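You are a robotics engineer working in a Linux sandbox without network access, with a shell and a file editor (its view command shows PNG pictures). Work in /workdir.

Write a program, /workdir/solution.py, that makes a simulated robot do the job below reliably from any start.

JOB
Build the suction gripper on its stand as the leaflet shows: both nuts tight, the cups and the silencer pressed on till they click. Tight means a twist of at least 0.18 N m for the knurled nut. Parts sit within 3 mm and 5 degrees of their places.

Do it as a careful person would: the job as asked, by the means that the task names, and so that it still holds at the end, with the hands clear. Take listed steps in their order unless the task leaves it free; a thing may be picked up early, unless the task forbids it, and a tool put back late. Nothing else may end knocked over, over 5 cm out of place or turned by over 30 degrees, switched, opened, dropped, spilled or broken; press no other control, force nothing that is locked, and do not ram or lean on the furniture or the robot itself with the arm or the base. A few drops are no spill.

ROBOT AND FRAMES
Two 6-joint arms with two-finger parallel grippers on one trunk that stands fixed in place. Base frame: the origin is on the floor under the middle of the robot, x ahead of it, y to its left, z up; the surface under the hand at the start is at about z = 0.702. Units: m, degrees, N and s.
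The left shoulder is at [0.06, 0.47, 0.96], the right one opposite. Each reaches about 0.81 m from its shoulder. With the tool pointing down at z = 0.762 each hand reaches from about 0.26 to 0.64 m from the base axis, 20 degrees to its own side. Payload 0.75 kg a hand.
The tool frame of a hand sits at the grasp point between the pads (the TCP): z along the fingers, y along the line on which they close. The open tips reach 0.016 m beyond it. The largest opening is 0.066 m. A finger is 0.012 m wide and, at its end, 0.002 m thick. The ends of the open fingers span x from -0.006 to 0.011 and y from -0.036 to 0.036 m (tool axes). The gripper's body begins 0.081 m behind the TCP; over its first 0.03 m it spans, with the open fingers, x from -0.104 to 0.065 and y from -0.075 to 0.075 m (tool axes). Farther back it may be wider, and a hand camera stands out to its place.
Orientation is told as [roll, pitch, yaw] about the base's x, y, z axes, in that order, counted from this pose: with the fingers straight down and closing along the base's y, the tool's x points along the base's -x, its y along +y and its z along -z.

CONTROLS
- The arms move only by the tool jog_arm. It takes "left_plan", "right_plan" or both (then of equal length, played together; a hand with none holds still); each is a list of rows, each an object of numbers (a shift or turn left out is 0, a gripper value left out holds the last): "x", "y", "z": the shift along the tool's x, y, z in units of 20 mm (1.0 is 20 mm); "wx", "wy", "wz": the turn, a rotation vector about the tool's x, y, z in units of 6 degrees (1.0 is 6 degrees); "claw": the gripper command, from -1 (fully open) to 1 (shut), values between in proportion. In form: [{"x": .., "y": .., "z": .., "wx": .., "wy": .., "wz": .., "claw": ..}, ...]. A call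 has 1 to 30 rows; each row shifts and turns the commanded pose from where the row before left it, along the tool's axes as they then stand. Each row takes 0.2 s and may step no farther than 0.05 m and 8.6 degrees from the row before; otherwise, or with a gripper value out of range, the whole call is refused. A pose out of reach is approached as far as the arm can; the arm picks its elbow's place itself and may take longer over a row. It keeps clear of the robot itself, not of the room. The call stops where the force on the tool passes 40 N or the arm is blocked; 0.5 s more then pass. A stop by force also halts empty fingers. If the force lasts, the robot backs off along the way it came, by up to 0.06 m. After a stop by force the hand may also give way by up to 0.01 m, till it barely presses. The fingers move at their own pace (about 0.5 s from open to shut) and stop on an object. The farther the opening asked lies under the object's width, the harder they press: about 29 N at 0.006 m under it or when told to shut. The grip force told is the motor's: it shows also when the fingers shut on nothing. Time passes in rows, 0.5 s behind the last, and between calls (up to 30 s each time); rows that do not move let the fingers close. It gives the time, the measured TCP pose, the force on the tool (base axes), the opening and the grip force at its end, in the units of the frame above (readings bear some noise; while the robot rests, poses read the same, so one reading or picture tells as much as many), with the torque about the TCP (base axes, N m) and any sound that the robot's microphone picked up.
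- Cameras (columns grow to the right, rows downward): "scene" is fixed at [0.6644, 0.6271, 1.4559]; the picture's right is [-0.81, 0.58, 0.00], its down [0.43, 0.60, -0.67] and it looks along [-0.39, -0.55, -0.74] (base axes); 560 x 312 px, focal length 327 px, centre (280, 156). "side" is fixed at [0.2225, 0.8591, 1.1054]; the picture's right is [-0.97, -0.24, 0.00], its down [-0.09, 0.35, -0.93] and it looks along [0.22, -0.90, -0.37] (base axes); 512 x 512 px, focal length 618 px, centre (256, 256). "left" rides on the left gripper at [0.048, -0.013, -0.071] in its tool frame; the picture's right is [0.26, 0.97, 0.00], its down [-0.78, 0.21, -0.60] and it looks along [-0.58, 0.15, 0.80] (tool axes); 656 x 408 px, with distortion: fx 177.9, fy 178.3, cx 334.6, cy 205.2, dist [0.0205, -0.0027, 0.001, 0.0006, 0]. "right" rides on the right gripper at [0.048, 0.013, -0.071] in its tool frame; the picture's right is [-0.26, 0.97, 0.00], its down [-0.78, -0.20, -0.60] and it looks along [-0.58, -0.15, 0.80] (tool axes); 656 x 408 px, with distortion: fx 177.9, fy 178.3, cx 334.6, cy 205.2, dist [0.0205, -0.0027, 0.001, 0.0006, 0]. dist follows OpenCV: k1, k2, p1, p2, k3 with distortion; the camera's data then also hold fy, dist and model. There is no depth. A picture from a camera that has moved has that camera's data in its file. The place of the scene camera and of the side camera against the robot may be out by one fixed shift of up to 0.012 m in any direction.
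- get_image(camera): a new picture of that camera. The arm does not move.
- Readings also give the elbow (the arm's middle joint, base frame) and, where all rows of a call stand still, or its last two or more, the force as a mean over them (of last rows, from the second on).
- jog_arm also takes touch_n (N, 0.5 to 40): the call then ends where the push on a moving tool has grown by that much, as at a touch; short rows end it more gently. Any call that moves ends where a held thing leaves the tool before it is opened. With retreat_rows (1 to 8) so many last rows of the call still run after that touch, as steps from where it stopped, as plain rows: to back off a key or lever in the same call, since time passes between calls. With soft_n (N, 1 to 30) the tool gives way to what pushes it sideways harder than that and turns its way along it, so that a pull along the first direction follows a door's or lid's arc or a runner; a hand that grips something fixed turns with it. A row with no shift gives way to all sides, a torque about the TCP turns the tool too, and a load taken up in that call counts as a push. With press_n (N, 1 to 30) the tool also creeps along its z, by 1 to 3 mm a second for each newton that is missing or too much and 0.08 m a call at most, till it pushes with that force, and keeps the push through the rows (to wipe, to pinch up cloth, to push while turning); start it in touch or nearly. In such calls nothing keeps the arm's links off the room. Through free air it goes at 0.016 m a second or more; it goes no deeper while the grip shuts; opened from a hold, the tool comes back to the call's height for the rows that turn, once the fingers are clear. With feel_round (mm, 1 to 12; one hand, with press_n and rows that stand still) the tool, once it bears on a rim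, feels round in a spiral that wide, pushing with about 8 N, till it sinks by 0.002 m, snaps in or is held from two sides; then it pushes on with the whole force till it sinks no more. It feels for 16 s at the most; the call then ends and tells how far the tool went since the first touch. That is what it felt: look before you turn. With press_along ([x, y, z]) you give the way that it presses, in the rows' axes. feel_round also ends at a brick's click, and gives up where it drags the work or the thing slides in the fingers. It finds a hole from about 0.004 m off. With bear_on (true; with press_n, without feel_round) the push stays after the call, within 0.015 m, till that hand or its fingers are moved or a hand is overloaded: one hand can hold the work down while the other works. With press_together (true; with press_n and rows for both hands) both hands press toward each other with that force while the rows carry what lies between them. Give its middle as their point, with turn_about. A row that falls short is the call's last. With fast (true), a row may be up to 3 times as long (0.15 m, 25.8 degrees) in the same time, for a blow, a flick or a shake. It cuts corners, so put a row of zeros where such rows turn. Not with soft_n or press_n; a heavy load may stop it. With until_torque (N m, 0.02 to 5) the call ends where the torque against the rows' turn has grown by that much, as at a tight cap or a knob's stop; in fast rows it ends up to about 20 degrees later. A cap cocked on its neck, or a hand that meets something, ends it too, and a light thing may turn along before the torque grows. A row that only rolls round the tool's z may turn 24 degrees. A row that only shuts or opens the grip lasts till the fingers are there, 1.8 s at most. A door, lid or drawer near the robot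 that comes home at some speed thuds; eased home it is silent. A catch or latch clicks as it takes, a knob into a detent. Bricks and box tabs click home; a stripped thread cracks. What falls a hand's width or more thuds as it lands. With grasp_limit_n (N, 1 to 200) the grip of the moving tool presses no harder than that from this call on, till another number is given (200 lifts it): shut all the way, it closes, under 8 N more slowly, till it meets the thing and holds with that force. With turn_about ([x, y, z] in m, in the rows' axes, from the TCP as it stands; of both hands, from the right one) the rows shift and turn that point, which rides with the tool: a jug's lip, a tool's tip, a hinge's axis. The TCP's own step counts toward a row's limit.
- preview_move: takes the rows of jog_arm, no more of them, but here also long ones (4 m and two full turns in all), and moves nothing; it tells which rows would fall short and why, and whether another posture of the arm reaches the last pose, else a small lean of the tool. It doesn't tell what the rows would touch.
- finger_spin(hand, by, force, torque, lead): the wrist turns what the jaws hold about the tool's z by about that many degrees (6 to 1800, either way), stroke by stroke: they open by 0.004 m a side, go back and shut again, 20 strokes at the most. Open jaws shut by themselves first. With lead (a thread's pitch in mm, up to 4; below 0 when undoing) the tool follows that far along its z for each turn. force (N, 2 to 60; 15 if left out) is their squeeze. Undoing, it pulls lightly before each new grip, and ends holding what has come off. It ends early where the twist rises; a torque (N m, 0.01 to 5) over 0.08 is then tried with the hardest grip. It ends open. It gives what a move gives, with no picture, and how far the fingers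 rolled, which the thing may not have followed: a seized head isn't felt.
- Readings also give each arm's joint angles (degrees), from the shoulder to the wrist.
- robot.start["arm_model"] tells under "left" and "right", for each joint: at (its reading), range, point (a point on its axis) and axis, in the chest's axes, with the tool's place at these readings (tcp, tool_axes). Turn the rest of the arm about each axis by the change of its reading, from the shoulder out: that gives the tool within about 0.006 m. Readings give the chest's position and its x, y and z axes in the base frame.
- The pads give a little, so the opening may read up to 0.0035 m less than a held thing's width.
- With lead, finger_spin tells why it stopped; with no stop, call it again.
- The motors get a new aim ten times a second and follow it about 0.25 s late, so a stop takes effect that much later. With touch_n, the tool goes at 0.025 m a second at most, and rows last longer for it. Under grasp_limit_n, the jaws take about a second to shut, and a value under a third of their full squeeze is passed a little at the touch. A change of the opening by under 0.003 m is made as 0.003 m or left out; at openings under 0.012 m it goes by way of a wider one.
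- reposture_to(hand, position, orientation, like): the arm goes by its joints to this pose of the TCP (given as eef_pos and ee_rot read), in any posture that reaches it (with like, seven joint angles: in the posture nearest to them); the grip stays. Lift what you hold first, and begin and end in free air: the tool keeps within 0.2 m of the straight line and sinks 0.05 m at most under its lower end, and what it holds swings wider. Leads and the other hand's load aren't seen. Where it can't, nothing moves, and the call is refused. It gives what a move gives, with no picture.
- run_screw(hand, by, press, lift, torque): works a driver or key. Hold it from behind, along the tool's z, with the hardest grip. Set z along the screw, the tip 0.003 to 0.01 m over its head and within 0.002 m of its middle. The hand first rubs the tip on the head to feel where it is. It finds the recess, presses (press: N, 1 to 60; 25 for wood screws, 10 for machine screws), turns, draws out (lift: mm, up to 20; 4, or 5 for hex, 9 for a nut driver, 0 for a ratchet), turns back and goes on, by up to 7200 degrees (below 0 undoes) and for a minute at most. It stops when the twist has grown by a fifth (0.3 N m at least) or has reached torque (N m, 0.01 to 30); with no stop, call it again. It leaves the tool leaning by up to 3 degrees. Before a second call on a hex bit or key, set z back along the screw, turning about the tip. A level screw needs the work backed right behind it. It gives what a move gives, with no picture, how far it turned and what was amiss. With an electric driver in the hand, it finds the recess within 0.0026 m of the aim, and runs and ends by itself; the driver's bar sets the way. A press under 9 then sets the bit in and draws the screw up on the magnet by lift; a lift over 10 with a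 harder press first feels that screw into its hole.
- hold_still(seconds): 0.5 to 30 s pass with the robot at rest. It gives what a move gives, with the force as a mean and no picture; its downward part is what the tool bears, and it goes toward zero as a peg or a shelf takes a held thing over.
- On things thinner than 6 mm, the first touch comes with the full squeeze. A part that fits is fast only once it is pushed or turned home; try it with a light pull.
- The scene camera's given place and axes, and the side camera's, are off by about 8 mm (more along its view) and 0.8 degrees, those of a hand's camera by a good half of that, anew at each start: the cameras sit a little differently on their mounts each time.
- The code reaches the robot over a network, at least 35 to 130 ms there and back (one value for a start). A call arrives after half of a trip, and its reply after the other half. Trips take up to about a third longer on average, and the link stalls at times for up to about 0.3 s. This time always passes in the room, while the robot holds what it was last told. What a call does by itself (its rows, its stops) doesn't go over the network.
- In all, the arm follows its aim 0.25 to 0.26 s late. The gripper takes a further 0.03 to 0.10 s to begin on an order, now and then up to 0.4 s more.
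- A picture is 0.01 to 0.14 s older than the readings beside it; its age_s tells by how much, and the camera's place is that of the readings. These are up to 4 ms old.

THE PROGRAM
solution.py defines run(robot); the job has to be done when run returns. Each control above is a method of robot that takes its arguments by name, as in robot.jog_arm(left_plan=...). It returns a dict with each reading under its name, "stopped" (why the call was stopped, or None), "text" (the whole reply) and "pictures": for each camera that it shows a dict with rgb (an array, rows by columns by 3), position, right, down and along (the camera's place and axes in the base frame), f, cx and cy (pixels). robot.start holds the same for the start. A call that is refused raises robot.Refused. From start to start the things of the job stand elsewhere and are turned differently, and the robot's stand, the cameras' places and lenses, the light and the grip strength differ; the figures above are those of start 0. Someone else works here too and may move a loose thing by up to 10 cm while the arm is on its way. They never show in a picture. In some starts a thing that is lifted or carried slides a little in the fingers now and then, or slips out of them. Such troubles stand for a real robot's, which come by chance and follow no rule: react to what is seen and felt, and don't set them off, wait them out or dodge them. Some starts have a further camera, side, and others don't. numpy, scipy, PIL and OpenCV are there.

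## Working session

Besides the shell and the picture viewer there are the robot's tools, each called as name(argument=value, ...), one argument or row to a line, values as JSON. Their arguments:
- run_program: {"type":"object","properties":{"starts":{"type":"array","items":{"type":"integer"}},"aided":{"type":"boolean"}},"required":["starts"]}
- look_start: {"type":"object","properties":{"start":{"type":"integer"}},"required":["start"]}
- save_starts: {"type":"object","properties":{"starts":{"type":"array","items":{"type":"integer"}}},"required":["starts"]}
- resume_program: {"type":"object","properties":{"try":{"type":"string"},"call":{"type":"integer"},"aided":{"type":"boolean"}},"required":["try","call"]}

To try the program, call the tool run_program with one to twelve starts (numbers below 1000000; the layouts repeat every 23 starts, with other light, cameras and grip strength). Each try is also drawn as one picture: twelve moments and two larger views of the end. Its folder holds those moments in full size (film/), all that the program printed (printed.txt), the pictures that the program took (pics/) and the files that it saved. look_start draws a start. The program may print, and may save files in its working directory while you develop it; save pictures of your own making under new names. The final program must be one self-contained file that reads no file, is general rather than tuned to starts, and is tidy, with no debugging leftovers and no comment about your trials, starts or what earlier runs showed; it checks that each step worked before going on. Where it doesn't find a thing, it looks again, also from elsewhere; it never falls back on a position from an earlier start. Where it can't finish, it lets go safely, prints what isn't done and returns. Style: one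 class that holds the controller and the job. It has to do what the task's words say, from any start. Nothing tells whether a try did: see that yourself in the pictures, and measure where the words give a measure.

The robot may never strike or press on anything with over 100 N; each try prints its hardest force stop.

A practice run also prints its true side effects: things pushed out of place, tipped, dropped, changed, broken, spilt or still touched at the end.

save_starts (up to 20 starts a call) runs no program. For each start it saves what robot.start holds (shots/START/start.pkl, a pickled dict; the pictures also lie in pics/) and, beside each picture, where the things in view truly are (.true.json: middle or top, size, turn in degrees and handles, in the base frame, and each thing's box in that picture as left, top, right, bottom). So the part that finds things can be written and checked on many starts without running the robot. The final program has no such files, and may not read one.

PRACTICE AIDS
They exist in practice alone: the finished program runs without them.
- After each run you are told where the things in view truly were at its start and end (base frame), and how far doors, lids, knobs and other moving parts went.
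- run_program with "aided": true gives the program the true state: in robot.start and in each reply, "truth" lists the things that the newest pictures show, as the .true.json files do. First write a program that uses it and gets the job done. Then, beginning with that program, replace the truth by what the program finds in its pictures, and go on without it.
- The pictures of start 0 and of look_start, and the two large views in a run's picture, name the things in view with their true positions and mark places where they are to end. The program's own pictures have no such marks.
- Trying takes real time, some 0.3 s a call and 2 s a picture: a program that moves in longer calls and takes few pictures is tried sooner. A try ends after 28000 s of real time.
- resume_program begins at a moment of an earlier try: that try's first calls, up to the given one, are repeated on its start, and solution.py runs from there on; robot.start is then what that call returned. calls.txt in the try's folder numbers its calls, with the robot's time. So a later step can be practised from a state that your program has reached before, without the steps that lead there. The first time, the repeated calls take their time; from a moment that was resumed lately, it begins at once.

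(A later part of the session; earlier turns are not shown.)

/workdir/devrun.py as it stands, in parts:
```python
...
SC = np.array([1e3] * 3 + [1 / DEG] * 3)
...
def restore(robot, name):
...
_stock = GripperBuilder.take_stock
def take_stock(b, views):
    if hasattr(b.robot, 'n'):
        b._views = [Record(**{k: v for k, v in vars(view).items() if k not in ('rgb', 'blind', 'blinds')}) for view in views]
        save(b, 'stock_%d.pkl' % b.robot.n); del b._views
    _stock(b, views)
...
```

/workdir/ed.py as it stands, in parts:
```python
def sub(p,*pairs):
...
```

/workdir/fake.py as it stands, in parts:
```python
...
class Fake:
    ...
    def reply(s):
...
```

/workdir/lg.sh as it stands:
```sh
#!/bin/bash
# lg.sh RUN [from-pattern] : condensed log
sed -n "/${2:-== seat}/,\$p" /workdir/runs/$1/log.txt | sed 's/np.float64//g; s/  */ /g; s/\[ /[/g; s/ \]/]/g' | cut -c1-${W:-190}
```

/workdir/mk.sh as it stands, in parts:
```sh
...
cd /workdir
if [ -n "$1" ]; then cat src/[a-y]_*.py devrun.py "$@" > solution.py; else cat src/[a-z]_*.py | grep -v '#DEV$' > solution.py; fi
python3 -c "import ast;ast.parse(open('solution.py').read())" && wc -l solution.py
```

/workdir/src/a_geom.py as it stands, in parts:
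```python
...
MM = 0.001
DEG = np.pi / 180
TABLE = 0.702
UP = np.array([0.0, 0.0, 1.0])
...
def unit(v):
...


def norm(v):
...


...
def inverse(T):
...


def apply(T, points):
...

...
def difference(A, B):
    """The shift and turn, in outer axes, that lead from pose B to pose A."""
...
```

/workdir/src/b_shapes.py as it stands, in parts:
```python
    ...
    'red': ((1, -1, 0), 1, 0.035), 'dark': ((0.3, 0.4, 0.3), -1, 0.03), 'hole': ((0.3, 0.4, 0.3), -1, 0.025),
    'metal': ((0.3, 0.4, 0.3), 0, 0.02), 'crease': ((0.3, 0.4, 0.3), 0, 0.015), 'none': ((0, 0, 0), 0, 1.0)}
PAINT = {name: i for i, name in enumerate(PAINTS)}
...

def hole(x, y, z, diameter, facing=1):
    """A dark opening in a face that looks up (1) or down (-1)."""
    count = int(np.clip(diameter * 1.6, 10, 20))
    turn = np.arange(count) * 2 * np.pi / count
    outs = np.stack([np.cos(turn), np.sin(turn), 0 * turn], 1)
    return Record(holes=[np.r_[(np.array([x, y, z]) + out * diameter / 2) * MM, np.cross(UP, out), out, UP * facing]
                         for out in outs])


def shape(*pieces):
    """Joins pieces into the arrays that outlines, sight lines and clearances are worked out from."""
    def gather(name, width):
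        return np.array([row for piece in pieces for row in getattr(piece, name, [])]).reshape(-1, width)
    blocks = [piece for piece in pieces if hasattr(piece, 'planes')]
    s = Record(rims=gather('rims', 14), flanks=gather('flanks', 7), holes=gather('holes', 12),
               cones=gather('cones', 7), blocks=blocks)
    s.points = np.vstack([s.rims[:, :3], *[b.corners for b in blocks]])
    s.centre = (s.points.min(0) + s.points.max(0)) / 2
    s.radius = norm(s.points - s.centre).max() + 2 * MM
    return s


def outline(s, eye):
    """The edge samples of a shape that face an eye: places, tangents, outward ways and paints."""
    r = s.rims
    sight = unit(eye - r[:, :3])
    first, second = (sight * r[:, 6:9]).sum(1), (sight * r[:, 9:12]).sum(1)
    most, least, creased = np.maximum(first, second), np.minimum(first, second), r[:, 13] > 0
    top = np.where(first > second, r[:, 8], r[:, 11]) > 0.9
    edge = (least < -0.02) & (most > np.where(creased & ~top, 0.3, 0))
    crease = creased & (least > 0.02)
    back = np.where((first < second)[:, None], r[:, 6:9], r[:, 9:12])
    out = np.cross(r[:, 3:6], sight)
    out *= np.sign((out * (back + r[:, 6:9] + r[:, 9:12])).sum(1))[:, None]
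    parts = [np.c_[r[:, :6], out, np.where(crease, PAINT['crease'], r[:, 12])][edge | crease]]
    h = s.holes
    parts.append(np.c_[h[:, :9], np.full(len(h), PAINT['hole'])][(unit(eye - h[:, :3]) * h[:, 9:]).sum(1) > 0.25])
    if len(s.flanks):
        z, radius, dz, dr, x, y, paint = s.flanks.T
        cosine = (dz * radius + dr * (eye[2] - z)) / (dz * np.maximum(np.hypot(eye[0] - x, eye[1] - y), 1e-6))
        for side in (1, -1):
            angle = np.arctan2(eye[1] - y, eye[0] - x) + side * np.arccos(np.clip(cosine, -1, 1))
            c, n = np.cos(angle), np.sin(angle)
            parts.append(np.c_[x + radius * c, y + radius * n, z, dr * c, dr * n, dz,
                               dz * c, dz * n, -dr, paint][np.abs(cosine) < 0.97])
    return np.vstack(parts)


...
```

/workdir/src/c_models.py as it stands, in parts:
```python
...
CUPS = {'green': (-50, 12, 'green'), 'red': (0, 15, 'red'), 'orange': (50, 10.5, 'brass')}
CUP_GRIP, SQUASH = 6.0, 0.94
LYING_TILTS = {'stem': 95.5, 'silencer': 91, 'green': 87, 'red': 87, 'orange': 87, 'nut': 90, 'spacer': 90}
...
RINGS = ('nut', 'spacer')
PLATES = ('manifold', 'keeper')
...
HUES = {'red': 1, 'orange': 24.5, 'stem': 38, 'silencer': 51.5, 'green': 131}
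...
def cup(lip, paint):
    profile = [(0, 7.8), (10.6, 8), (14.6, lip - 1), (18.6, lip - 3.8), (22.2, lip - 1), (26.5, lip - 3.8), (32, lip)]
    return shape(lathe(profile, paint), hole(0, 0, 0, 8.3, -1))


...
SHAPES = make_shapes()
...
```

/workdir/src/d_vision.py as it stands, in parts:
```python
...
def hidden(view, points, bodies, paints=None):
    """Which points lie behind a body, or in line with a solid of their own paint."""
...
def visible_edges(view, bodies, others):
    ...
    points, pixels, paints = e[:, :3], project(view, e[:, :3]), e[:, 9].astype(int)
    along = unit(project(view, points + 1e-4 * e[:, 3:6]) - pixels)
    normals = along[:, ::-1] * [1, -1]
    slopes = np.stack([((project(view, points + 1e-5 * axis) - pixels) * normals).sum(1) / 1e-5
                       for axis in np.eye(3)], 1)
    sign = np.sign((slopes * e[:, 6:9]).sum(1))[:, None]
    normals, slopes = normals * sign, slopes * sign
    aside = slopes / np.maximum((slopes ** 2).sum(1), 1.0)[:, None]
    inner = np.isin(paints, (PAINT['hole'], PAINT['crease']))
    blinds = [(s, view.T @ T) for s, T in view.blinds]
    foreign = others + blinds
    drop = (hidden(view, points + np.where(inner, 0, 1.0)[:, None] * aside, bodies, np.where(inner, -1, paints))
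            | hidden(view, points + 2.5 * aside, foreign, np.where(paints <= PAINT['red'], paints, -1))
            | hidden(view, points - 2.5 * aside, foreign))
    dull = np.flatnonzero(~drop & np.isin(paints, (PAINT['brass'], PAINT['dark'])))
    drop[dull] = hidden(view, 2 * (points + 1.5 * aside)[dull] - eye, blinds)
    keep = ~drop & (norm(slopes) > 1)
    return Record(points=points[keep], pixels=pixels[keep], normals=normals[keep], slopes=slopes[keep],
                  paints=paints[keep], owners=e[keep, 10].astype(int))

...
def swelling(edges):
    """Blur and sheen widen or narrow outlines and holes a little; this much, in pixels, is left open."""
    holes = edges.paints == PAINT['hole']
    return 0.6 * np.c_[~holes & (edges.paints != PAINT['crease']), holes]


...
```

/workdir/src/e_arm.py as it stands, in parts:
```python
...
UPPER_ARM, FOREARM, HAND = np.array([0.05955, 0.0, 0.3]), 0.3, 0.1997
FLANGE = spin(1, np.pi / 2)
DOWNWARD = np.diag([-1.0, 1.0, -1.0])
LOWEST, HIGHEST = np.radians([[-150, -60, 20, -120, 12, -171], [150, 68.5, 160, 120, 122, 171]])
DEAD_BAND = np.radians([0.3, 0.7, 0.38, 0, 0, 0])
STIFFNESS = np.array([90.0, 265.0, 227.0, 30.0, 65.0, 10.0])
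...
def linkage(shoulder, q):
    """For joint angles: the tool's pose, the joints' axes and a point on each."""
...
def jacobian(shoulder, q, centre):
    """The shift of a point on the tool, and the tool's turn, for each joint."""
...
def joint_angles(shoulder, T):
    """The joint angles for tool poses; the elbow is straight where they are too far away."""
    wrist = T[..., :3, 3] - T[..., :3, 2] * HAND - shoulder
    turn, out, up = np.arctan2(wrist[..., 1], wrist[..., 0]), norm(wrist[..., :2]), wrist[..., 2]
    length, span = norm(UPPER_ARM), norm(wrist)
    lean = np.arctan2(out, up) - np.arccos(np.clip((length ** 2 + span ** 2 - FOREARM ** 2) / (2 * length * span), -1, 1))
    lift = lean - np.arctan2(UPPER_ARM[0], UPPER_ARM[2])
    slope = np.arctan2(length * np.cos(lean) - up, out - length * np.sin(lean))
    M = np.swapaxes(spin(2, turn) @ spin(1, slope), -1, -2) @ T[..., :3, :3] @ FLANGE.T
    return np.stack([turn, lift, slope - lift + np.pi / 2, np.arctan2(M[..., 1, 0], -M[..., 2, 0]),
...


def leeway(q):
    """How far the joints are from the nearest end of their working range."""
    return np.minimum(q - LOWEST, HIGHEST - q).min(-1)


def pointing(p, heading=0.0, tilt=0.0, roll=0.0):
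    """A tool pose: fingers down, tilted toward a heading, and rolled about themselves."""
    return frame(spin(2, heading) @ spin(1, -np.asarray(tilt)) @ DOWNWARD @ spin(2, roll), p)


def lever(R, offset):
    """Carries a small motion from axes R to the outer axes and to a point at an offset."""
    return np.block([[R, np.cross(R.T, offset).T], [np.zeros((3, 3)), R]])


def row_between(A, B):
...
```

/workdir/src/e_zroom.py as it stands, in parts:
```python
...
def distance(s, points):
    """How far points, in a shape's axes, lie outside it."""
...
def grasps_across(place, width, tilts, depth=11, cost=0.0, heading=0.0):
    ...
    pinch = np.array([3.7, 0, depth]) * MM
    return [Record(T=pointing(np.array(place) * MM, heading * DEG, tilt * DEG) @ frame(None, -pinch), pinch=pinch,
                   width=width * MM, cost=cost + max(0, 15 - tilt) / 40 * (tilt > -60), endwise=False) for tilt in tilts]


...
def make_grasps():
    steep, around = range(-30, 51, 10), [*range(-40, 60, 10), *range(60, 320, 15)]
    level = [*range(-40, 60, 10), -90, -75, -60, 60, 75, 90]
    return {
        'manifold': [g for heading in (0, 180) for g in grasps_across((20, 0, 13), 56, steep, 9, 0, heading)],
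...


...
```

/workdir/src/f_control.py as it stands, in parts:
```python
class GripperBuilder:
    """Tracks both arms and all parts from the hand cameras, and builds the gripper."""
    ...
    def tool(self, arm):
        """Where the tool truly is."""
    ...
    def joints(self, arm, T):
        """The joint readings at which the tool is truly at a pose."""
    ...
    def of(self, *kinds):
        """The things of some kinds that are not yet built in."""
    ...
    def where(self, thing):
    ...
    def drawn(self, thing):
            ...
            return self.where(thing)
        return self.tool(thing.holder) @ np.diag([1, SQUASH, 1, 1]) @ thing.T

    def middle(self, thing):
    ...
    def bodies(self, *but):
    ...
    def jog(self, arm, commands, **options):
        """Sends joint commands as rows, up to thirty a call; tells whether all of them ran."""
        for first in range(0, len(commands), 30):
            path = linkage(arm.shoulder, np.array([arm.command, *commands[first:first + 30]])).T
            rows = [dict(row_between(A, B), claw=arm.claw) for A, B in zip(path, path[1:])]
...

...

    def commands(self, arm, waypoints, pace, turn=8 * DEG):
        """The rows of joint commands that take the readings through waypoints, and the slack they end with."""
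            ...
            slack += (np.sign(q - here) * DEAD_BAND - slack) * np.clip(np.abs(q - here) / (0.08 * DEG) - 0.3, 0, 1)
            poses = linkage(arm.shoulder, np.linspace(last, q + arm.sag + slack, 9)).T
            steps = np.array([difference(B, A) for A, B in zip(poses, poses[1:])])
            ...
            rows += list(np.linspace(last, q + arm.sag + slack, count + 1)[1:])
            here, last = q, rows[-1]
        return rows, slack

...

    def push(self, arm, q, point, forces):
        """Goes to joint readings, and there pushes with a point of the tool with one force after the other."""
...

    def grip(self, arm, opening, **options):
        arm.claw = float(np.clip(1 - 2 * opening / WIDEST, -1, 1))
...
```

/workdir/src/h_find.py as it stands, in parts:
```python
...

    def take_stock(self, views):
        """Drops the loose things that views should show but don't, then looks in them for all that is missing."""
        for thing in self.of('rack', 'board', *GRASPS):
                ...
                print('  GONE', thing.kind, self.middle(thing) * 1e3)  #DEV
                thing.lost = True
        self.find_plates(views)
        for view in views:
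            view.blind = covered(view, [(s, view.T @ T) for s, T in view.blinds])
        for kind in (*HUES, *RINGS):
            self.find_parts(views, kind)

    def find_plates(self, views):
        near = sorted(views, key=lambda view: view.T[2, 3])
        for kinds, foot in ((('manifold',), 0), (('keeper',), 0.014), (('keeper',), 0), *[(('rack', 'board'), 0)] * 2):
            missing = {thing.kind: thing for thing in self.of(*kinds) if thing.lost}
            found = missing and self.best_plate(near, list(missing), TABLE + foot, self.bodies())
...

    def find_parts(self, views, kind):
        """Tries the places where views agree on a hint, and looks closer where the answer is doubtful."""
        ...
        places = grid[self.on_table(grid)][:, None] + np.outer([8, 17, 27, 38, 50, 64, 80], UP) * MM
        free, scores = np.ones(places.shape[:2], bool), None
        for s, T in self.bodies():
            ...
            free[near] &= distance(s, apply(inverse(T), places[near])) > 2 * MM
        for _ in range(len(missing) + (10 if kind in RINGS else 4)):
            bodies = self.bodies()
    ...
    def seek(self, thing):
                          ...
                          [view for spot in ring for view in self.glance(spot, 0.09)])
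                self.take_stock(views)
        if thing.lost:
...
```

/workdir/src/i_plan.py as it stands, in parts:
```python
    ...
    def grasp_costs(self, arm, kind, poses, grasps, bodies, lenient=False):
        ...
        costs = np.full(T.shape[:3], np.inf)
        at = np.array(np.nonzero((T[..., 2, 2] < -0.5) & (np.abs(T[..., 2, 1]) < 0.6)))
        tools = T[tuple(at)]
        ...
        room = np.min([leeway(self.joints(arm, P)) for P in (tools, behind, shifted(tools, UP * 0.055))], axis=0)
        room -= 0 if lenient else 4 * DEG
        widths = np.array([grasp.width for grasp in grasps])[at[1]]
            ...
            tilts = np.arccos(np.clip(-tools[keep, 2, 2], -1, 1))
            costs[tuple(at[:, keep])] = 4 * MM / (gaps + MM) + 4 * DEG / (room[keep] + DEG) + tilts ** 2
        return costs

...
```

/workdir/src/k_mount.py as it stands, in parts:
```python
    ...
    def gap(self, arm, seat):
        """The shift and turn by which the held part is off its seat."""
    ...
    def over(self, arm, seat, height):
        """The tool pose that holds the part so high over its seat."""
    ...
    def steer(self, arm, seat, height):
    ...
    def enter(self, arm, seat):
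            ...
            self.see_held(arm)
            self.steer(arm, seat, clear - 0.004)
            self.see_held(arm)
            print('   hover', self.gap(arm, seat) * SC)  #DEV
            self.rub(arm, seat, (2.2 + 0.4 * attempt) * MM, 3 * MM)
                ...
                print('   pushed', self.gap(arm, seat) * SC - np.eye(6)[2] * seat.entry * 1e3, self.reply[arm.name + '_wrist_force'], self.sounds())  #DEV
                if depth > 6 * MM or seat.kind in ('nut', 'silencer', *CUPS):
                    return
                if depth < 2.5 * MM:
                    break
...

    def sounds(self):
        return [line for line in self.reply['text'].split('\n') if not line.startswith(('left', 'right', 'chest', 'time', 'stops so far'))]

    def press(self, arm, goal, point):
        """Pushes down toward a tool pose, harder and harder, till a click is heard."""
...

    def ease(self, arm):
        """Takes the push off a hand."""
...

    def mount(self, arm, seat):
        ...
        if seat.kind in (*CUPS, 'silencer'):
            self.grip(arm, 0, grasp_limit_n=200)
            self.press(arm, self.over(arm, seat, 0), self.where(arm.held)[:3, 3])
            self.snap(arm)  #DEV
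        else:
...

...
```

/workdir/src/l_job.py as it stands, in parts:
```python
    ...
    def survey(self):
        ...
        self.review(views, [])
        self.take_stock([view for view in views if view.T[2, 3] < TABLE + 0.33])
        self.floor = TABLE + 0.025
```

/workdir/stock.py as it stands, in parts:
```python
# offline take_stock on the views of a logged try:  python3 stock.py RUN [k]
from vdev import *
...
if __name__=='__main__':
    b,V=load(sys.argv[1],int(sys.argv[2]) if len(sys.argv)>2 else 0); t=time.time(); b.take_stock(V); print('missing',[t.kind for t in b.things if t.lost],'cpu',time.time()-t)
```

```bash
cd /workdir; cp -r src /tmp/src_018; python3 - <<'E'
from ed import sub
sub('src/b_shapes.py',
 ("""'metal': ((0.3, 0.4, 0.3), 0, 0.02), 'crease': ((0.3, 0.4, 0.3), 0, 0.015), 'none': ((0, 0, 0), 0, 1.0)}""",
  """'throat': ((0.3, 0.4, 0.3), -1, 0.02), 'metal': ((0.3, 0.4, 0.3), 0, 0.02),
    'crease': ((0.3, 0.4, 0.3), 0, 0.015), 'none': ((0, 0, 0), 0, 1.0)}"""),
 (("def hole(","def shape("),'''def hole(x, y, z, diameter, facing=1, paint='hole'):
    """A dark opening in a face that looks up (1) or down (-1); a throat lies in a hollow under the face."""
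    count = int(np.clip(diameter * 1.6, 10, 20))
    turn = np.arange(count) * 2 * np.pi / count
    outs = np.stack([np.cos(turn), np.sin(turn), 0 * turn], 1)
    return Record(holes=[np.r_[(np.array([x, y, z]) + out * diameter / 2) * MM, np.cross(UP, out), out, PAINT[paint], facing]
                         for out in outs])


'''),
 ("holes=gather('holes', 12)","holes=gather('holes', 11)"),
 (("    parts.append(np.c_[h[:, :9]","    if len(s.flanks)"),"""    parts.append(h[unit(eye - h[:, :3])[:, 2] * h[:, 10] > np.where(h[:, 9] == PAINT['throat'], 0.62, 0.25), :10])
"""))
sub('src/c_models.py',
 ("hole(0, 0, 0, 8.3, -1))","hole(0, 0, 0, 8.3, -1), hole(0, 0, 27, 5.6, 1, 'throat'))"),
 ("CUP_GRIP, SQUASH = 6.0, 0.94","CUP_GRIP = 6.0"))
sub('src/d_vision.py',
 ("    inner = np.isin(paints, (PAINT['hole'], PAINT['crease']))\n","""    inner = np.isin(paints, (PAINT['hole'], PAINT['throat'], PAINT['crease']))
    probes = points + ~inner[:, None] * aside + (paints == PAINT['throat'])[:, None] * unit(eye - points) * 8 * MM
"""),
 ("hidden(view, points + np.where(inner, 0, 1.0)[:, None] * aside, bodies,","hidden(view, probes, bodies,"),
 ("holes = edges.paints == PAINT['hole']","holes = np.isin(edges.paints, (PAINT['hole'], PAINT['throat']))"))
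sub('src/e_arm.py',
 (("def leeway","def pointing"),'''def leeway(q):
    """How far the joints are from the nearest end of their range; for a nearly straight elbow, by the reach left."""
    reach = 2 * FOREARM * (np.cos((LOWEST[2] - STRAIGHT) / 2) - np.cos((q[..., 2] - STRAIGHT) / 2))
    return np.minimum(np.minimum(q - LOWEST, HIGHEST - q).min(-1), reach / 0.12)


def steps_between(shoulder, first, last, pace, turn=8 * DEG):
    """Joint angles from after a first to a last set, at which the tool moves and turns no more than so far."""
    poses = linkage(shoulder, np.linspace(first, last, 9)).T
    steps = np.array([difference(B, A) for A, B in zip(poses, poses[1:])])
    count = int(8 * max(norm(steps[:, :3]).max() / pace, norm(steps[:, 3:]).max() / turn)) + 1
    return list(np.linspace(first, last, count + 1)[1:])


'''),
 ("FLANGE = ","STRAIGHT = np.arctan2(UPPER_ARM[0], UPPER_ARM[2])\nFLANGE = "),
 ("lean - np.arctan2(UPPER_ARM[0], UPPER_ARM[2])","lean - STRAIGHT"),
 ("[[-150, -60, 20, -120, 12, -171], [150, 68.5,","[[-150, -60, 20, -120, 12, -171], [150, 69,"))
sub('src/f_control.py',
 ("""        return self.tool(thing.holder) @ np.diag([1, SQUASH, 1, 1]) @ thing.T""",
  """        squash = np.clip(thing.holder.width / (thing.grasp.width - 2 * MM), 0.5, 1)
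        return self.tool(thing.holder) @ np.diag([1, squash, 1, 1]) @ thing.T"""),
 ("""        for first in range(0, len(commands), 30):
""","""        commands = [q for a, b in zip([arm.command, *commands], commands) for q in steps_between(arm.shoulder, a, b, 0.048, 8.4 * DEG)]
        for first in range(0, len(commands), 30):
"""),
 ("def commands(self, arm, waypoints, pace, turn=8 * DEG):","def commands(self, arm, waypoints, pace):"),
 (("            poses = linkage(arm.shoulder, np.linspace(last","            here, last = q"),"""            rows += steps_between(arm.shoulder, last, q + arm.sag + slack, pace)
"""),
 (("    def push(","    def grip("),'''    def push(self, arm, q, point, force):
        """Holds joint readings while a point of the tool pushes down with a force."""
        give = -force * jacobian(arm.shoulder, q + arm.offset, point)[2] / STIFFNESS
        aim = np.clip(q + arm.sag + give + np.clip(give, -DEAD_BAND, DEAD_BAND), LOWEST, HIGHEST + 0.7 * DEG)
        return self.jog(arm, steps_between(arm.shoulder, arm.command, aim, 0.003) + [aim] * 2)

'''))
sub('src/e_zroom.py',
 ("cost=cost + max(0, 15 - tilt) / 40 * (tilt > -60), endwise=False)","cost=cost + 3 * np.exp(-((tilt + 28) / 25) ** 2), endwise=False)"),
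 (("    steep, around =","    return {"),"""    steep, around = range(-45, 56, 5), [*range(-180, 180, 10), -135, -55, -45, 45, 55, 135]
    level = [*range(-60, 70, 10), -90, -75, -45, 45, 75, 90]
"""))
sub('src/i_plan.py',
 ("(T[..., 2, 2] < -0.5)","(T[..., 2, 2] < (-0.4 if lenient else -0.49))"),
 ("room -= 0 if lenient else 4 * DEG","room -= 0 if lenient else 0.7 * DEG"),
 ("4 * DEG / (room[keep] + DEG) + tilts ** 2","24 * (room[keep] / DEG + 1) ** -1.5 + tilts ** 2 + tilts ** 6"))
sub('src/h_find.py',
 ("def take_stock(self, views):","def take_stock(self, views, kinds):"),
 ("looks in them for all that is missing.","looks for them and for missing kinds."),
 ("""                thing.lost = True
        self.find_plates(views)""","""                thing.lost, kinds = True, [*kinds, thing.kind]
        self.find_plates(views, kinds)"""),
 ("""        for kind in (*HUES, *RINGS):
            self.find_parts(views, kind)""","""        for kind in (*HUES, *RINGS):
            if kind in kinds:
                self.find_parts(views, kind)"""),
 ("def find_plates(self, views):","def find_plates(self, views, wanted):"),
 ("for thing in self.of(*kinds) if thing.lost}","for thing in self.of(*kinds) if thing.lost and thing.kind in wanted}"),
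 (("        free, scores = np.ones","        for _ in range(len(missing)"),"""        gaps, scores = np.ones(places.shape[:2]), None
        for s, T in self.bodies():
            near = norm(places - apply(T, s.centre)) < s.radius + 0.03
            gaps[near] = np.minimum(gaps[near], distance(s, apply(inverse(T), places[near])))
        free = (gaps > 2 * MM) & ((places[..., 2] < TABLE + 0.055) | (gaps < 0.025))
"""),
 ("self.take_stock(views)","self.take_stock(views, [thing.kind])"))
sub('src/l_job.py',("if view.T[2, 3] < TABLE + 0.33])","if view.T[2, 3] < TABLE + 0.33], list(SHAPES))"))
sub('devrun.py',("def take_stock(b, views):","def take_stock(b, views, kinds):"),("_stock(b, views)\n","_stock(b, views, kinds)\n"))
sub('stock.py',("b.take_stock(V)","b.take_stock(V,list(SHAPES))"))
sub('src/k_mount.py',
 (("    def press(","    def ease("),'''    def press(self, arm, seat):
        """Pushes the held part down, harder and harder, till a click is heard."""
        for force in (6, 12, 18, 24, 30):
            height = max(self.gap(arm, seat)[2], -4 * MM)
            done = self.push(arm, self.joints(arm, self.over(arm, seat, height)), self.where(arm.held)[:3, 3], force)
            print('   press', force, self.gap(arm, seat) * SC, self.reply[arm.name + '_wrist_force'], 'w %.1f' % (arm.width * 1e3), self.sounds())  #DEV
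            clicked = 'click' in self.reply['text']
            if clicked or not done or norm(self.gap(arm, seat)[:2]) > 5 * MM:
                break
        self.ease(arm)
        return clicked

'''),
 ("""                if depth > 6 * MM or seat.kind in ('nut', 'silencer', *CUPS):
                    return
""","""                if seat.kind in ('nut', 'silencer', *CUPS):
                    if norm(self.gap(arm, seat)[:2]) < 2.5 * MM and (seat.kind == 'nut' or self.press(arm, seat)):
                        return
                    self.look(arm)
                    depth = seat.entry - self.gap(arm, seat)[2]
                    print('   after', self.gap(arm, seat) * SC)  #DEV
                    if depth > seat.entry - 1.5 * MM and norm(self.gap(arm, seat)[:2]) < 2.5 * MM:
                        return
                    break
                if depth > 6 * MM:
                    return
"""),
 ("""            self.steer(arm, seat, clear - 0.004)
""","""            if seat.kind in CUPS and arm.width > arm.held.grasp.width - 3 * MM:
                self.grip(arm, 0, grasp_limit_n=200)
            self.steer(arm, seat, clear - 0.004)
"""),
 ("""            self.grip(arm, 0, grasp_limit_n=200)
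            self.press(arm, self.over(arm, seat, 0), self.where(arm.held)[:3, 3])
""",""),
 ("print('   hover', self.gap(arm, seat) * SC)","print('   hover', self.gap(arm, seat) * SC, 'w %.1f' % (arm.width * 1e3))"),
 ("'time', 'stops so far'))]","'time', 'stops so far', 'taken')) and line]"))
E
cat >> devrun.py <<'E'
_look = GripperBuilder.look
def look(b, arm):
    v = _look(b, arm)
    if arm.held and b.robot.truth and arm.held.kind not in PLATES:
        m = b.middle(arm.held); t = min(b.robot.truth, key=lambda t: norm(np.array(t['centre']) - m))
        if norm(np.array(t['centre']) - m) < 0.012: print('      TRUE', t['name'], (np.array(t['centre']) - m) * 1e3, 'tilt', t['tilt'], 'est %.0f' % (np.arccos(min(1, b.where(arm.held)[2, 2])) / DEG))
    return v
GripperBuilder.look = look
E
cat > e13.py <<'E'
LIMIT=2000
def experiment(robot):
    b=restore(robot,'/workdir/runs/017_start3/ckend_536.pkl'); robot.n=536; b.trouble=None
    globals()['MOST_TRIES']=4
    print([(t.kind,t.lost,b.middle(t)*1e3) for t in b.things if t.seat is None])
    for k in (10,14,18,12):
        try: steps(b,k,k+1)
        except RuntimeError as e: print('FAILED',k,e)
E
./mk.sh e13.py; (python3 plan.py 3 5 6 7 1 17 8 10 16 21 22 > /tmp/plan1.txt 2>&1 &) ; sleep 45; cat /tmp/plan1.txt
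```

```text
1836 solution.py
3 (0.505, 0.02) ok cpu 8 oraR10 v manL5(40) steL2(16) steL2(32) steL3(40) steL2(21) steL2(19) steL3(28) spaL2(8) spaL8 v spaR4(30) keeR6(40) nutR10 v nutL3(8)w195 nutR3(10)w150 greR9 _ greR4(45) redR2(30) oraR2(30) greR12 _ greL4(41) redR2(28) oraR4(49) silL12 _ silR6(53)
5 (0.555, np.float64(-0.03)) ok cpu 8 oraR10 v oraR11 _ manL12 v manR7(45) steL3(30) steL5(47) steL7 v steR3(36) steL2(33) steL4(36) steL7 v steR2(19) spaL3(31) spaL9 v spaR3(17) keeR16(35) nutR10 v nutL5(31)w90 nutR3(23)w135 greR4(50) redR2(31) oraR2(26) greR6(59) redR2(31) oraR4(45) silL12 _ silR7(55)
6 (0.555, np.float64(0.02)) FAIL 0 manifold too many tries (None) cpu 18 redR8 v steL6 v spaL7 v steL6 v steL6 v steL6 v steL6 v steL6 v steL6 v steL6 v steL6 v steL6 v steL6 v steL6 v steL6 v steL6 v steL6 v steL6 v
```

resume_program(
  try="017_start3",
  call=536,
  aided=true,
)

```text
start 3: the program ran to its end; ended at 1626 s after 496 calls; force stops 1, the hardest at 40 N; side effects: sg cup0 is still touched; picture: runs/019_start3/film.png
truly, at the start (base frame, m): gripper manifold middle [0.456, 0.22, 0.729], turned -4.0 degrees; keeper plate middle [0.489, -0.216, 0.72], turned 2.0 degrees; suction stem middle [0.356, 0.367, 0.745], turned -96.0 degrees; suction stem middle [0.351, 0.319, 0.745], turned -96.0 degrees; suction stem middle [0.406, 0.362, 0.745], turned -96.0 degrees; suction stem middle [0.401, 0.314, 0.745], turned -96.0 degrees; suction stem middle [0.456, 0.357, 0.745], turned -96.0 degrees; suction stem middle [0.451, 0.309, 0.745], turned -96.0 degrees; spacer middle [0.506, 0.351, 0.733], turned -96.0 degrees; spacer middle [0.501, 0.304, 0.733], turned -96.0 degrees; green suction cup middle [0.357, -0.009, 0.713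], turned 157.0 degrees; green suction cup middle [0.551, -0.16, 0.718], turned -65.0 degrees; red suction cup middle [0.394, -0.082, 0.718], turned 19.0 degrees; red suction cup middle [0.316, -0.087, 0.718], turned 50.0 degrees; orange suction cup middle [0.441, -0.105, 0.716], turned 170.0 degrees; orange suction cup middle [0.52, -0.059, 0.722], turned 60.0 degrees
truly, at the end (base frame, m): gripper manifold middle [0.505, 0.0, 0.759], turned -90.0 degrees; keeper plate middle [0.505, 0.02, 0.772], turned 90.0 degrees; suction stem middle [0.488, -0.03, 0.773], turned 136.0 degrees; suction stem middle [0.522, -0.031, 0.773], turned 135.0 degrees; suction stem middle [0.522, 0.069, 0.773], turned 106.0 degrees; suction stem middle [0.488, 0.07, 0.773], turned 169.0 degrees; suction stem middle [0.522, 0.019, 0.773], turned 135.0 degrees; suction stem middle [0.488, 0.02, 0.773], turned -165.0 degrees; spacer middle [0.506, -0.07, 0.761], turned 108.0 degrees; green suction cup middle [0.525, 0.069, 0.873], turned -15.0 degrees; green suction cup middle [0.551, -0.16, 0.718], turned -65.0 degrees; red suction cup middle [0.522, 0.019, 0.816], turned 66.0 degrees; red suction cup middle [0.351, -0.216, 0.718], turned 45.0 degrees; orange suction cup middle [0.441, -0.105, 0.716], turned 170.0 degrees; orange suction cup middle [0.355, -0.14, 0.712], turned -138.0 degrees; knurled nut middle [0.505, 0.11, 0.783], turned 107.0 degrees
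calls 1032 real 1109 cpu 23
```

```bash
cd /workdir; cat /tmp/plan1.txt; head -3 runs/019_start3/log.txt | cut -c1-1500; W=230 ./lg.sh 019_start3 | grep -v 'hint\|closer\|manifold 0\|^ #' | head -150
```

```text
3 (0.505, 0.02) ok cpu 8 oraR10 v manL5(40) steL2(16) steL2(32) steL3(40) steL2(21) steL2(19) steL3(28) spaL2(8) spaL8 v spaR4(30) keeR6(40) nutR10 v nutL3(8)w195 nutR3(10)w150 greR9 _ greR4(45) redR2(30) oraR2(30) greR12 _ greL4(41) redR2(28) oraR4(49) silL12 _ silR6(53)
5 (0.555, np.float64(-0.03)) ok cpu 8 oraR10 v oraR11 _ manL12 v manR7(45) steL3(30) steL5(47) steL7 v steR3(36) steL2(33) steL4(36) steL7 v steR2(19) spaL3(31) spaL9 v spaR3(17) keeR16(35) nutR10 v nutL5(31)w90 nutR3(23)w135 greR4(50) redR2(31) oraR2(26) greR6(59) redR2(31) oraR4(45) silL12 _ silR7(55)
6 (0.555, np.float64(0.02)) FAIL 0 manifold too many tries (None) cpu 18 redR8 v steL6 v spaL7 v steL6 v steL6 v steL6 v steL6 v steL6 v steL6 v steL6 v steL6 v steL6 v steL6 v steL6 v steL6 v steL6 v steL6 v steL6 v
7 (0.555, -0.03) FAIL 11 nut too many tries (None) cpu 19 manL12 v manR8(45) steL3(42) steL5(43) steL7 v steR3(32) steL2(32) steL3(41) steL6 v steR2(17) spaL3(21) spaL9 v spaR3(21) keeR9(41) nutR11 v nutL4(29)w90 redR7 v redR6 v redR6 v redR6 v redR6 v redR6 v redR7 v redR7 v redR6 v redR7 v redR6 v redR7 v redR6 v redR6 v oraR10 _ oraR9 v oraR6 v oraR6 v
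1 (0.505, np.float64(0.07)) FAIL 9 keeper too many tries (None) cpu 19 redR8 v greR15 _ manL3(20) steL2(18) steL2(19) steL2(30) steL2(20) steL2(19) steL2(20) spaL2(7) spaL8 v spaR3(21) greR16 _ nutR10 v nutR10 v nutR10 v nutR10 v nutR10 v nutR10 v nutR10 v nutR10 v nutR10 v nutR10 v nutR10 v nutR10 v nutR10 v nutR10 v nutR10 v nutR10 v nutR10 v
17 (0.555, np.float64(0.12)) FAIL 9 keeper too many tries (None) cpu 18 manL8 v manL3(30) steL2(21) steL2(19) steL2(30) steL2(21) steL2(20) steL2(18) spaL2(11) spaL10(62) oraR7 v redR7 v oraR11 _ oraR11 _ oraR11 _ oraR12 _ oraR12 _ oraR12 _ oraR12 _ oraR12 _ oraR12 _ oraR12 _ oraR12 _ oraR12 _ oraR12 _ oraR12 _ oraR13 _ oraR12 _
8 (0.505, np.float64(-0.03)) FAIL 9 keeper too many tries (None) cpu 18 manL8 v manR3(24) steL2(28) steL3(41) steL6(52) steL2(15) steL3(29) steL4(37) spaL3(18) spaL8 v spaR3(17) redR6 v oraR11 _ oraR9 v oraR6 v oraR6 v oraR6 v oraR6 v oraR6 v oraR6 v oraR6 v oraR6 v oraR6 v oraR6 v oraR6 v oraR6 v oraR6 v oraR6 v oraR6 v
10 (0.455, np.float64(-0.08)) ok cpu 11 redR5 v oraR9 _ manL7 v manR2(14) steL2(30) steL4(38) steL6 v steR2(20) steL2(21) steL3(28) steL6(53) spaL3(19) spaL7 v spaR3(17) keeR3(10) nutR4(18)w135 nutR3(12)w195 greR4(53) redR1(16) oraR4(44) greR8 _ greR4(47) redR3(11) oraR10 _ oraR4(49) silL11 v silR1(16)
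16 (0.505, np.float64(0.02)) FAIL 15 green too many tries (None) cpu 25 manL4(39) steL2(20) steL2(30) steL3(40) steL2(20) steL2(21) steL3(30) spaL2(7) spaL8 v spaR3(19) keeR5(39) nutR12 v nutL3(10)w195 nutR3(6)w150 greR9 _ greR4(46) redR2(28) oraR9 _ oraR4(46) redR6 v redR6 v redR6 v redL6 v redL6 v redL6 v redL6 v redL6 v redL6 v redL6 v redL6 v redL6 v redL6 v redL6 v redL6 v redL6 v redL6 v redL6 v
21 (0.405, 0.02) FAIL 15 green too many tries (None) cpu 32 redR7 _ oraR9 _ manL3(10) steL2(20) steL2(21) steL2(19) steL2(21) steL2(22) steL2(18) spaL2(12) spaL7 v spaR3(8) keeR3(15) nutR8 v nutL3(11)w195 nutR7(14)w195 greR14 _ greR4(52) redR3(44) oraR4(45) redR7 v redR5 v redR5 v redR5 v redR5 v redR5 v redR5 v redR5 v redR5 v redR5 v redR5 v redR5 v redR6 v redR5 v redR5 v redR6 v redR6 v redR5 v
22 (0.555, -0.13) FAIL 10 nut too many tries (None) cpu 34 redR6 v manR10 v manR3(9) steL7 v steR3(30) steL6 v steR2(28) steL6 v steR2(20) steL6(49) steL6 v steR2(17) steL6 v steR2(21) spaL6(44) spaL9 v spaR3(17) keeR5(16) redR5 v redR5 v redR5 v redR5 v redR5 v redR6 v redR5 v redR5 v redR6 v redR6 v redR6 v redR5 v redR6 v redR5 v redR6 v redR6 v redR6 v redR6 v
[('stand', False, array([501.04,  -1.78, 724.51])), ('leaflet', False, array([688.6 , -19.71, 835.79])), ('rack', False, array([450.19, 331.84, 714.17])), ('board', False, array([ 480.15, -374.13,  711.76])), ('feet', False, array([ 486.17, -217.3 ,  708.53])), ('nut', False, array([ 308.3 , -271.54,  706.83])), ('nut', True, array([0., 0., 7.])), ('green', False, array([353.12,  -9.8 , 713.68])), ('green', False, array([ 547.75, -161.67,  718.29])), ('red', False, array([390.6 , -83.68, 718.12])), ('red', False, array([312.2 , -88.53, 718.46])), ('orange', False, array([ 437.39, -107.25,  716.09])), ('orange', False, array([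 351.81, -140.08,  713.24])), ('silencer', False, array([684.64, 312.97, 708.3 ]))]
== seat 10 nut  call 536  t 862  cpu 0
  route nut [ 308.3  -271.54  706.83] 12.0 right beta 20 h 8 (array([371.03,  80.  , 702.  ]), array([0., 0., 1.]))
== seat 10 nut call 536 t 862 cpu 0
 route nut [308.3 -271.54 706.83] 12.0 right beta 20 h 8 (array([371.03, 80. , 702.]), array([0., 0., 1.]))
 nut 0.98/116 q0.79 [-1.7 -0. -0.3 -0.7 -1.4 0.]
 nut 0.96/108 q0.75 [0.1 0.3 0.5 -0.3 -0.1 -0.]
 shut nut miss [0.32 -0.19 0.02 0.23 -0.11 -0.01] w 24.2 31.0
 nut 0.96/92 q0.95 [1. -0.1 0.4 0.4 0.7 0.]
 TRUE knurled nut [4.71 1.43 1.43] tilt 1 est 2
 route nut held 8.3 right beta 18 h 8 (array([371.06, 80. , 702.]), array([0., 0., 1.]))
 nut 0.98/96 q0.89 [0.1 -0. -0.2 0.1 -0.1 0.]
 TRUE knurled nut [2.69 0.84 0.67] tilt 2 est 1
 nut 0.98/93 q0.87 [0. -0. -0. 0. 0.1 -0.]
 manifold BAD 0.91/10 q0.56 [-0.1 -0. -0.1 0. 0. -0.]
 TRUE knurled nut [2.57 1.2 0.49] tilt 2 est 0
 put nut [0.99 -1.06 -0.52 0.01 -0.05 0.02]
 nut 0.97/112 q0.77 [-0.3 -0.2 -0.5 -2. 1.2 0.]
 route nut [371.73 78.74 708.04] 3.3 left beta 10 h 8 seat
 manifold BAD 0.93/13 q0.40 [-0.2 0. -0.1 0.1 0. -0.]
 nut 0.97/112 q0.85 [-0.2 0.6 -1.2 -1. 1.2 -0.]
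 nut 0.95/111 q0.76 [0.2 -0.2 0.3 -1.2 -1.1 0.]
 shut nut miss [0.02 -0.51 -0.39 0.29 -0.01 -0.04] w 23.9 31.5
 nut 0.94/94 q0.93 [0.1 0.5 1.2 1.6 -1. 0.]
 TRUE knurled nut [2.44 0.76 0.89] tilt 0 est 2
 route nut held 1.7 left beta 8 h 6 seat
 nut 0.96/96 q0.99 [-0.1 0. 0.1 0.4 0.2 -0.]
 TRUE knurled nut [1.55 1.78 1.23] tilt 2 est 0
 nut 0.95/98 q0.97 [0.1 0. -0. 0.2 -0.2 0.]
 TRUE knurled nut [2.53 2.16 0.62] tilt 2 est 1
 nut 0.93/94 q0.94 [0. 0. -0. 0.2 -0.1 -0.]
 TRUE knurled nut [1.69 2.26 1.57] tilt 2 est 1
 hover [-1.78 1.73 11.92 0.46 -0.04 0.21] w 23.9
 RUB nut 0 [1.25 -0.51 -1.77 -0.28 -0.87 -0.18]
 nut 0.87/82 q0.81 [0.1 -0. 0.1 -0.1 2.4 0.]
 TRUE knurled nut [2.27 1.96 1.22] tilt 0 est 1
 pushed [2.48 -0.08 -5.22 -0.56 1.03 -0.1] [0.8, -0.8, 4.2] []
 nut 0.94/89 q0.87 [0. 0.1 0.1 2.3 1.5 0.]
 TRUE knurled nut [1.88 2.87 1.22] tilt 0 est 2
 first [0.94 -0.69 4.27 1.13 1.75 -59.87] [-2.8, 1.2, -3.2] [0.03, -0.07, 0.1] []
 nut q 0.62 [-0.01 0.35 6.16 2.6 0.57 0.01]
 windows [6, 7, 14, 14, 14, 5, 5, 0, 0, 0, 0, 0, 0, 0]
 nut q 0.78 [0.21 0.05 10.73 1.82 0.34 -0.01]
 stroke 194 total 194 h 10.1 w 23.9 [0.78 -0.02 -0.43] [6.2, -5.5, 0.1] [-0.03, 0.0, 0.09] []
 nut q 0.64 [0.32 -0.19 5.43 -1.52 -2.07 -0.]
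 stroke 194 total 388 h 7.5 w 24.5 [2.38 1.25 0.4] [4.5, -3.4, 4.0] [0.03, 0.19, 0.08] []
 nut q 0.59 [0.44 -0.23 4.53 -1.77 -2.15 0.01]
 stroke 195 total 583 h 5.7 w 23.9 [2.55 -1.7 -0.71] [7.9, -5.8, -0.2] [-0.02, 0.22, 0.09] []
 nut q 0.60 [0.45 -0.16 3.93 -1.29 -2.26 0.]
 stroke 195 total 778 h 4.6 w 24.5 [2.55 -0.38 -0.88] [1.3, -0.9, 3.0] [0.1, 0.08, 0.1] []
 nut q 0.60 [0.43 -0.15 3.27 -1.22 -2.14 0.]
 stroke 195 total 973 h 3.6 w 23.9 [2.18 1.06 1.18] [5.1, -3.4, 3.9] [0.04, 0.21, 0.14] []
 nut q 0.65 [0.51 -0.17 2.68 -1.53 -2.72 0.01]
 stroke 195 total 1168 h 2.9 w 24.5 [1.61 0.26 -0.43] [4.7, -2.7, -0.9] [-0.05, 0.04, 0.06] []
 nut q 0.58 [0.46 -0.16 2.37 -1.35 -2.64 0.01]
 stroke 195 total 1362 h 2.4 w 23.9 [1.57 -0.93 -0.78] [4.8, -4.5, 1.5] [0.05, -0.03, 0.07] []
 nut q 0.57 [0.18 -0.25 1.32 -1.85 -1.72 0.]
 stroke 194 total 1557 h 1.6 w 24.5 [1.43 1.75 0.88] [0.7, 0.1, -0.2] [-0.14, 0.02, 0.06] []
 manifold BAD 0.90/214 q0.91 [0.6 0.3 0.4 0. -0.4 -1.1]
 nut q 0.61 [0.46 -0.15 0.92 -1.57 -1.95 0.]
 stroke 194 total 1751 h 1.0 w 23.9 [1.71 -0.36 -0.03] [-1.5, 1.4, -3.7] [-0.09, -0.25, 0.06] []
 nut q 0.58 [0.31 -0.23 0.57 -1.4 -2.19 0.01]
 stroke 194 total 1946 h 0.5 w 24.5 [0.52 0.73 0.] [7.4, -5.0, 2.3] [-0.02, 0.18, 0.1] []
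 nut q 0.59 [0.29 -0.18 0.33 -1.54 -2.1 0.01]
 stroke 194 total 2140 h 0.2 w 24.5 [1.9 0.3 -0.06] [4.8, -4.4, 1.0] [-0.03, 0.07, 0.25] []
 nut q 0.64 [0.3 -0.18 -0.42 -1.63 -1.77 0.01]
 stroke 154 total 2293 h 0.0 w 23.9 [5.47 -2.56 0.62] [1.7, -1.2, -0.5] [0.01, -0.07, -0.12] ['stopped in row 24 (left hand): the torque grew by the amount asked; the commanded pose is now the measured one']
 nut q 0.51 [0.24 -0.19 1.16 -0.85 -1.39 -0.]
 stroke 67 total 2360 h 0.6 w 0.0 [11.15 14.94 0.57] [1.1, -0.2, 0.2] [0.02, -0.05, -0.07] ['stopped in row 10 (left hand): the held thing left the tool; the commanded pose is now the measured one']
 nut q 0.62 [0.07 -0.22 -0.29 -1.65 -1.23 -0.]
 stroke 66 total 2427 h 0.1 w 0.0 [11.65 15.49 0.02] [-3.8, 3.2, 0.2] [0.0, -0.06, -0.04] ['stopped in row 10 (left hand): the held thing left the tool; the commanded pose is now the measured one']
 CHECK nut q 0.73 [0.56 -0.74 4.91 1.86 0.32 0.]
 CHECK nut q 0.75 [-0.11 -0.99 2.29 -0.11 1.25 0.07]
== end call 709 t 1178 cpu 4
== seat 14 red call 709 t 1178 cpu 4
 route red [312.2 -88.53 718.46] 2.0 right beta 30 h 17 seat
 manifold 1.00/26 q0.83 [-1.4 0.4 -0.3 0. 0.2 0.1]
 red 0.98/92 q0.82 [0.9 -0.5 -0. 0.3 -0.4 -0.]
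 manifold 1.00/30 q0.73 [-0.5 0.2 0. 0.1 0.1 -0.]
 red 0.95/99 q0.74 [-0.3 0.3 -0. -1.1 -0.4 0.1]
 shut red miss [-0.72 0.82 0.34 0.02 -0.39 0.11] w 23.9 4.4
 red 0.67/68 q0.57 [1.1 -0.7 0.4 0.9 -2.9 -0.2]
 TRUE red suction cup [2.57 1.09 0.37] tilt 6 est 4
 route red held 1.1 right beta 27 h 17 seat
 red 0.73/72 q0.62 [-0.5 -0.5 0.1 -0.4 -0.6 0.]
 TRUE red suction cup [3.23 1.81 0.75] tilt 2 est 0
 red 0.70/68 q0.55 [-0. 0.1 -0. -0.4 -0.1 0.1]
 TRUE red suction cup [3.24 1.76 0.72] tilt 3 est 1
 red 0.73/68 q0.57 [0. 0.2 -0.1 -0.2 -0.3 0.]
 TRUE red suction cup [2.55 1.21 0.89] tilt 1 est 0
 hover [-0.08 -1.23 13.7 -0.11 -0.19 0.24] w 27.0
 RUB red 0 [2.17 3.4 -1.09 1.1 -0.57 0.23]
 red 0.76/74 q0.58 [0. 0.1 -0. -0.3 0.1 0.1]
 TRUE red suction cup [3.25 1.12 0.41] tilt 1 est 2
 pushed [3.4 5.29 -0.51 1.4 -0.83 0.28] [-0.3, -2.0, 6.0] []
 red 0.70/68 q0.52 [-0. 0. -0. -0.1 0.1 0.]
 TRUE red suction cup [3.23 1.11 0.46] tilt 1 est 2
 after [3.41 5.29 10.14 1.37 -0.78 0.3]
 red 0.68/65 q0.54 [0. 0.1 -0. -0. -0. 0.]
 TRUE red suction cup [2.44 1.72 0.32] tilt 1 est 0
 red 0.70/68 q0.56 [0.1 0.1 -0. -0.3 0.2 0.]
 TRUE red suction cup [2.66 1.28 0.66] tilt 2 est 1
 hover [-2.36 -0.67 12.94 -1.42 0.41 0.17] w 27.0
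 RUB red 1 [0.64 3.38 4.48 0.32 -1.44 0.05]
 red 0.70/65 q0.53 [-0.1 0. 0.1 -0.5 0.3 0.]
 TRUE red suction cup [3.12 1.05 0.29] tilt 1 est 1
 pushed [-0.37 2.95 -0.39 -0. -1.2 0.04] [1.7, 2.9, 1.2] []
 red 0.72/67 q0.55 [0. 0.1 -0.1 0.4 -0.3 -0.]
 TRUE red suction cup [3.06 0.97 0.45] tilt 1 est 1
 after [-0.23 3.12 10.16 0.37 -1.51 0.02]
 red 0.67/64 q0.55 [0.1 0.1 -0.1 0.1 -0.1 -0.1]
 TRUE red suction cup [2.49 1.05 0.76] tilt 1 est 0
 red 0.67/62 q0.54 [-0.1 -0. 0.1 -0. 0.2 -0.]
 TRUE red suction cup [2.47 1.49 0.94] tilt 2 est 1
 hover [-0.1 0.7 16.66 0.7 0.16 0.1] w 27.0
 RUB red 2 [3.96 5.75 -0.73 1.45 -0.57 0.03]
 red 0.67/60 q0.52 [-0. 0. 0. -0.3 0.3 0.]
 TRUE red suction cup [2.64 1.33 0.27] tilt 2 est 2
 pushed [4.98 7.07 -0.36 1.42 -0.71 0.04] [-2.4, -2.2, 5.5] []
 red 0.67/61 q0.52 [0. 0.1 -0. -0.2 0.1 -0.]
 TRUE red suction cup [2.55 1.25 0.33] tilt 2 est 1
 after [5.05 7.09 10.28 1.21 -0.63 0.02]
 red 0.69/64 q0.53 [0. 0. -0. 0.2 -0.2 -0.1]
 TRUE red suction cup [3.21 1.29 0.84] tilt 1 est 0
 red 0.68/63 q0.55 [-0.1 -0. 0.1 0. 0. -0.1]
 TRUE red suction cup [2.36 1.38 1.22] tilt 1 est 1
 hover [1.2 0.73 15.38 0.38 -0.49 -0.07] w 27.0
 RUB red 3 [2.1 3.11 2.79 1.52 -1.32 0.28]
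 red 0.67/62 q0.48 [0.2 0.5 0.3 0.4 0.8 0.1]
 TRUE red suction cup [2.17 0.92 0.79] tilt 4 est 2
 pushed [2.46 4.6 1.13 1.89 -0.78 0.45] [-2.1, -1.2, 1.4] []
 red 0.66/65 q0.47 [-0.1 -0.1 0.1 0.9 0.3 0.1]
 TRUE red suction cup [2.19 0.93 0.79] tilt 4 est 3
 after [2.38 4.82 11.84 2.69 -0.56 0.5]
 red 0.73/72 q0.60 [-0.1 -0.1 0.1 0.7 0.3 -0.1]
 TRUE red suction cup [2.92 1.26 0.88] tilt 2 est 1
 red 0.70/70 q0.56 [-0. -0. -0. 0.1 0.3 0.]
 TRUE red suction cup [2.82 0.51 0.95] tilt 2 est 1
 hover [-1.57 -0.67 13.66 -0.55 0.61 0.33] w 26.7
 RUB red 4 [1.1 6.43 -0.98 0.47 -0.49 0.22]
 red BAD 0.60/64 q0.45 [-0.1 -0. 0.3 -1.1 1.7 -0.2]
 red BAD 0.60/63 q0.46 [-0.1 -0. 0.3 -1.2 2.1 -0.1]
 TRUE red suction cup [2.51 1.37 0.67] tilt 1 est 1
 pushed [1.12 6.75 -0.76 0.43 -0.75 0.07] [-1.7, -1.1, 6.4] []
 red 0.69/70 q0.54 [-0.2 -0.1 0.2 -0.1 0.9 0.1]
 TRUE red suction cup [2.7 1.5 0.49] tilt 1 est 1
 after [0.69 6.59 10.12 0.36 0.12 0.13]
 red 0.66/67 q0.52 [0. 0. -0. -0.2 0.1 -0.]
 TRUE red suction cup [3.03 1.4 0.33] tilt 1 est 1
 red 0.70/71 q0.56 [0.1 0.1 -0.1 0.1 -0. -0.1]
 TRUE red suction cup [2.76 0.98 1.06] tilt 1 est 1
 hover [-0.39 -3.19 13.56 -0.71 0.2 -0.27] w 26.7
 RUB red 5 [5.19 0.5 4.82 1.64 -1.69 -0.39]
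```

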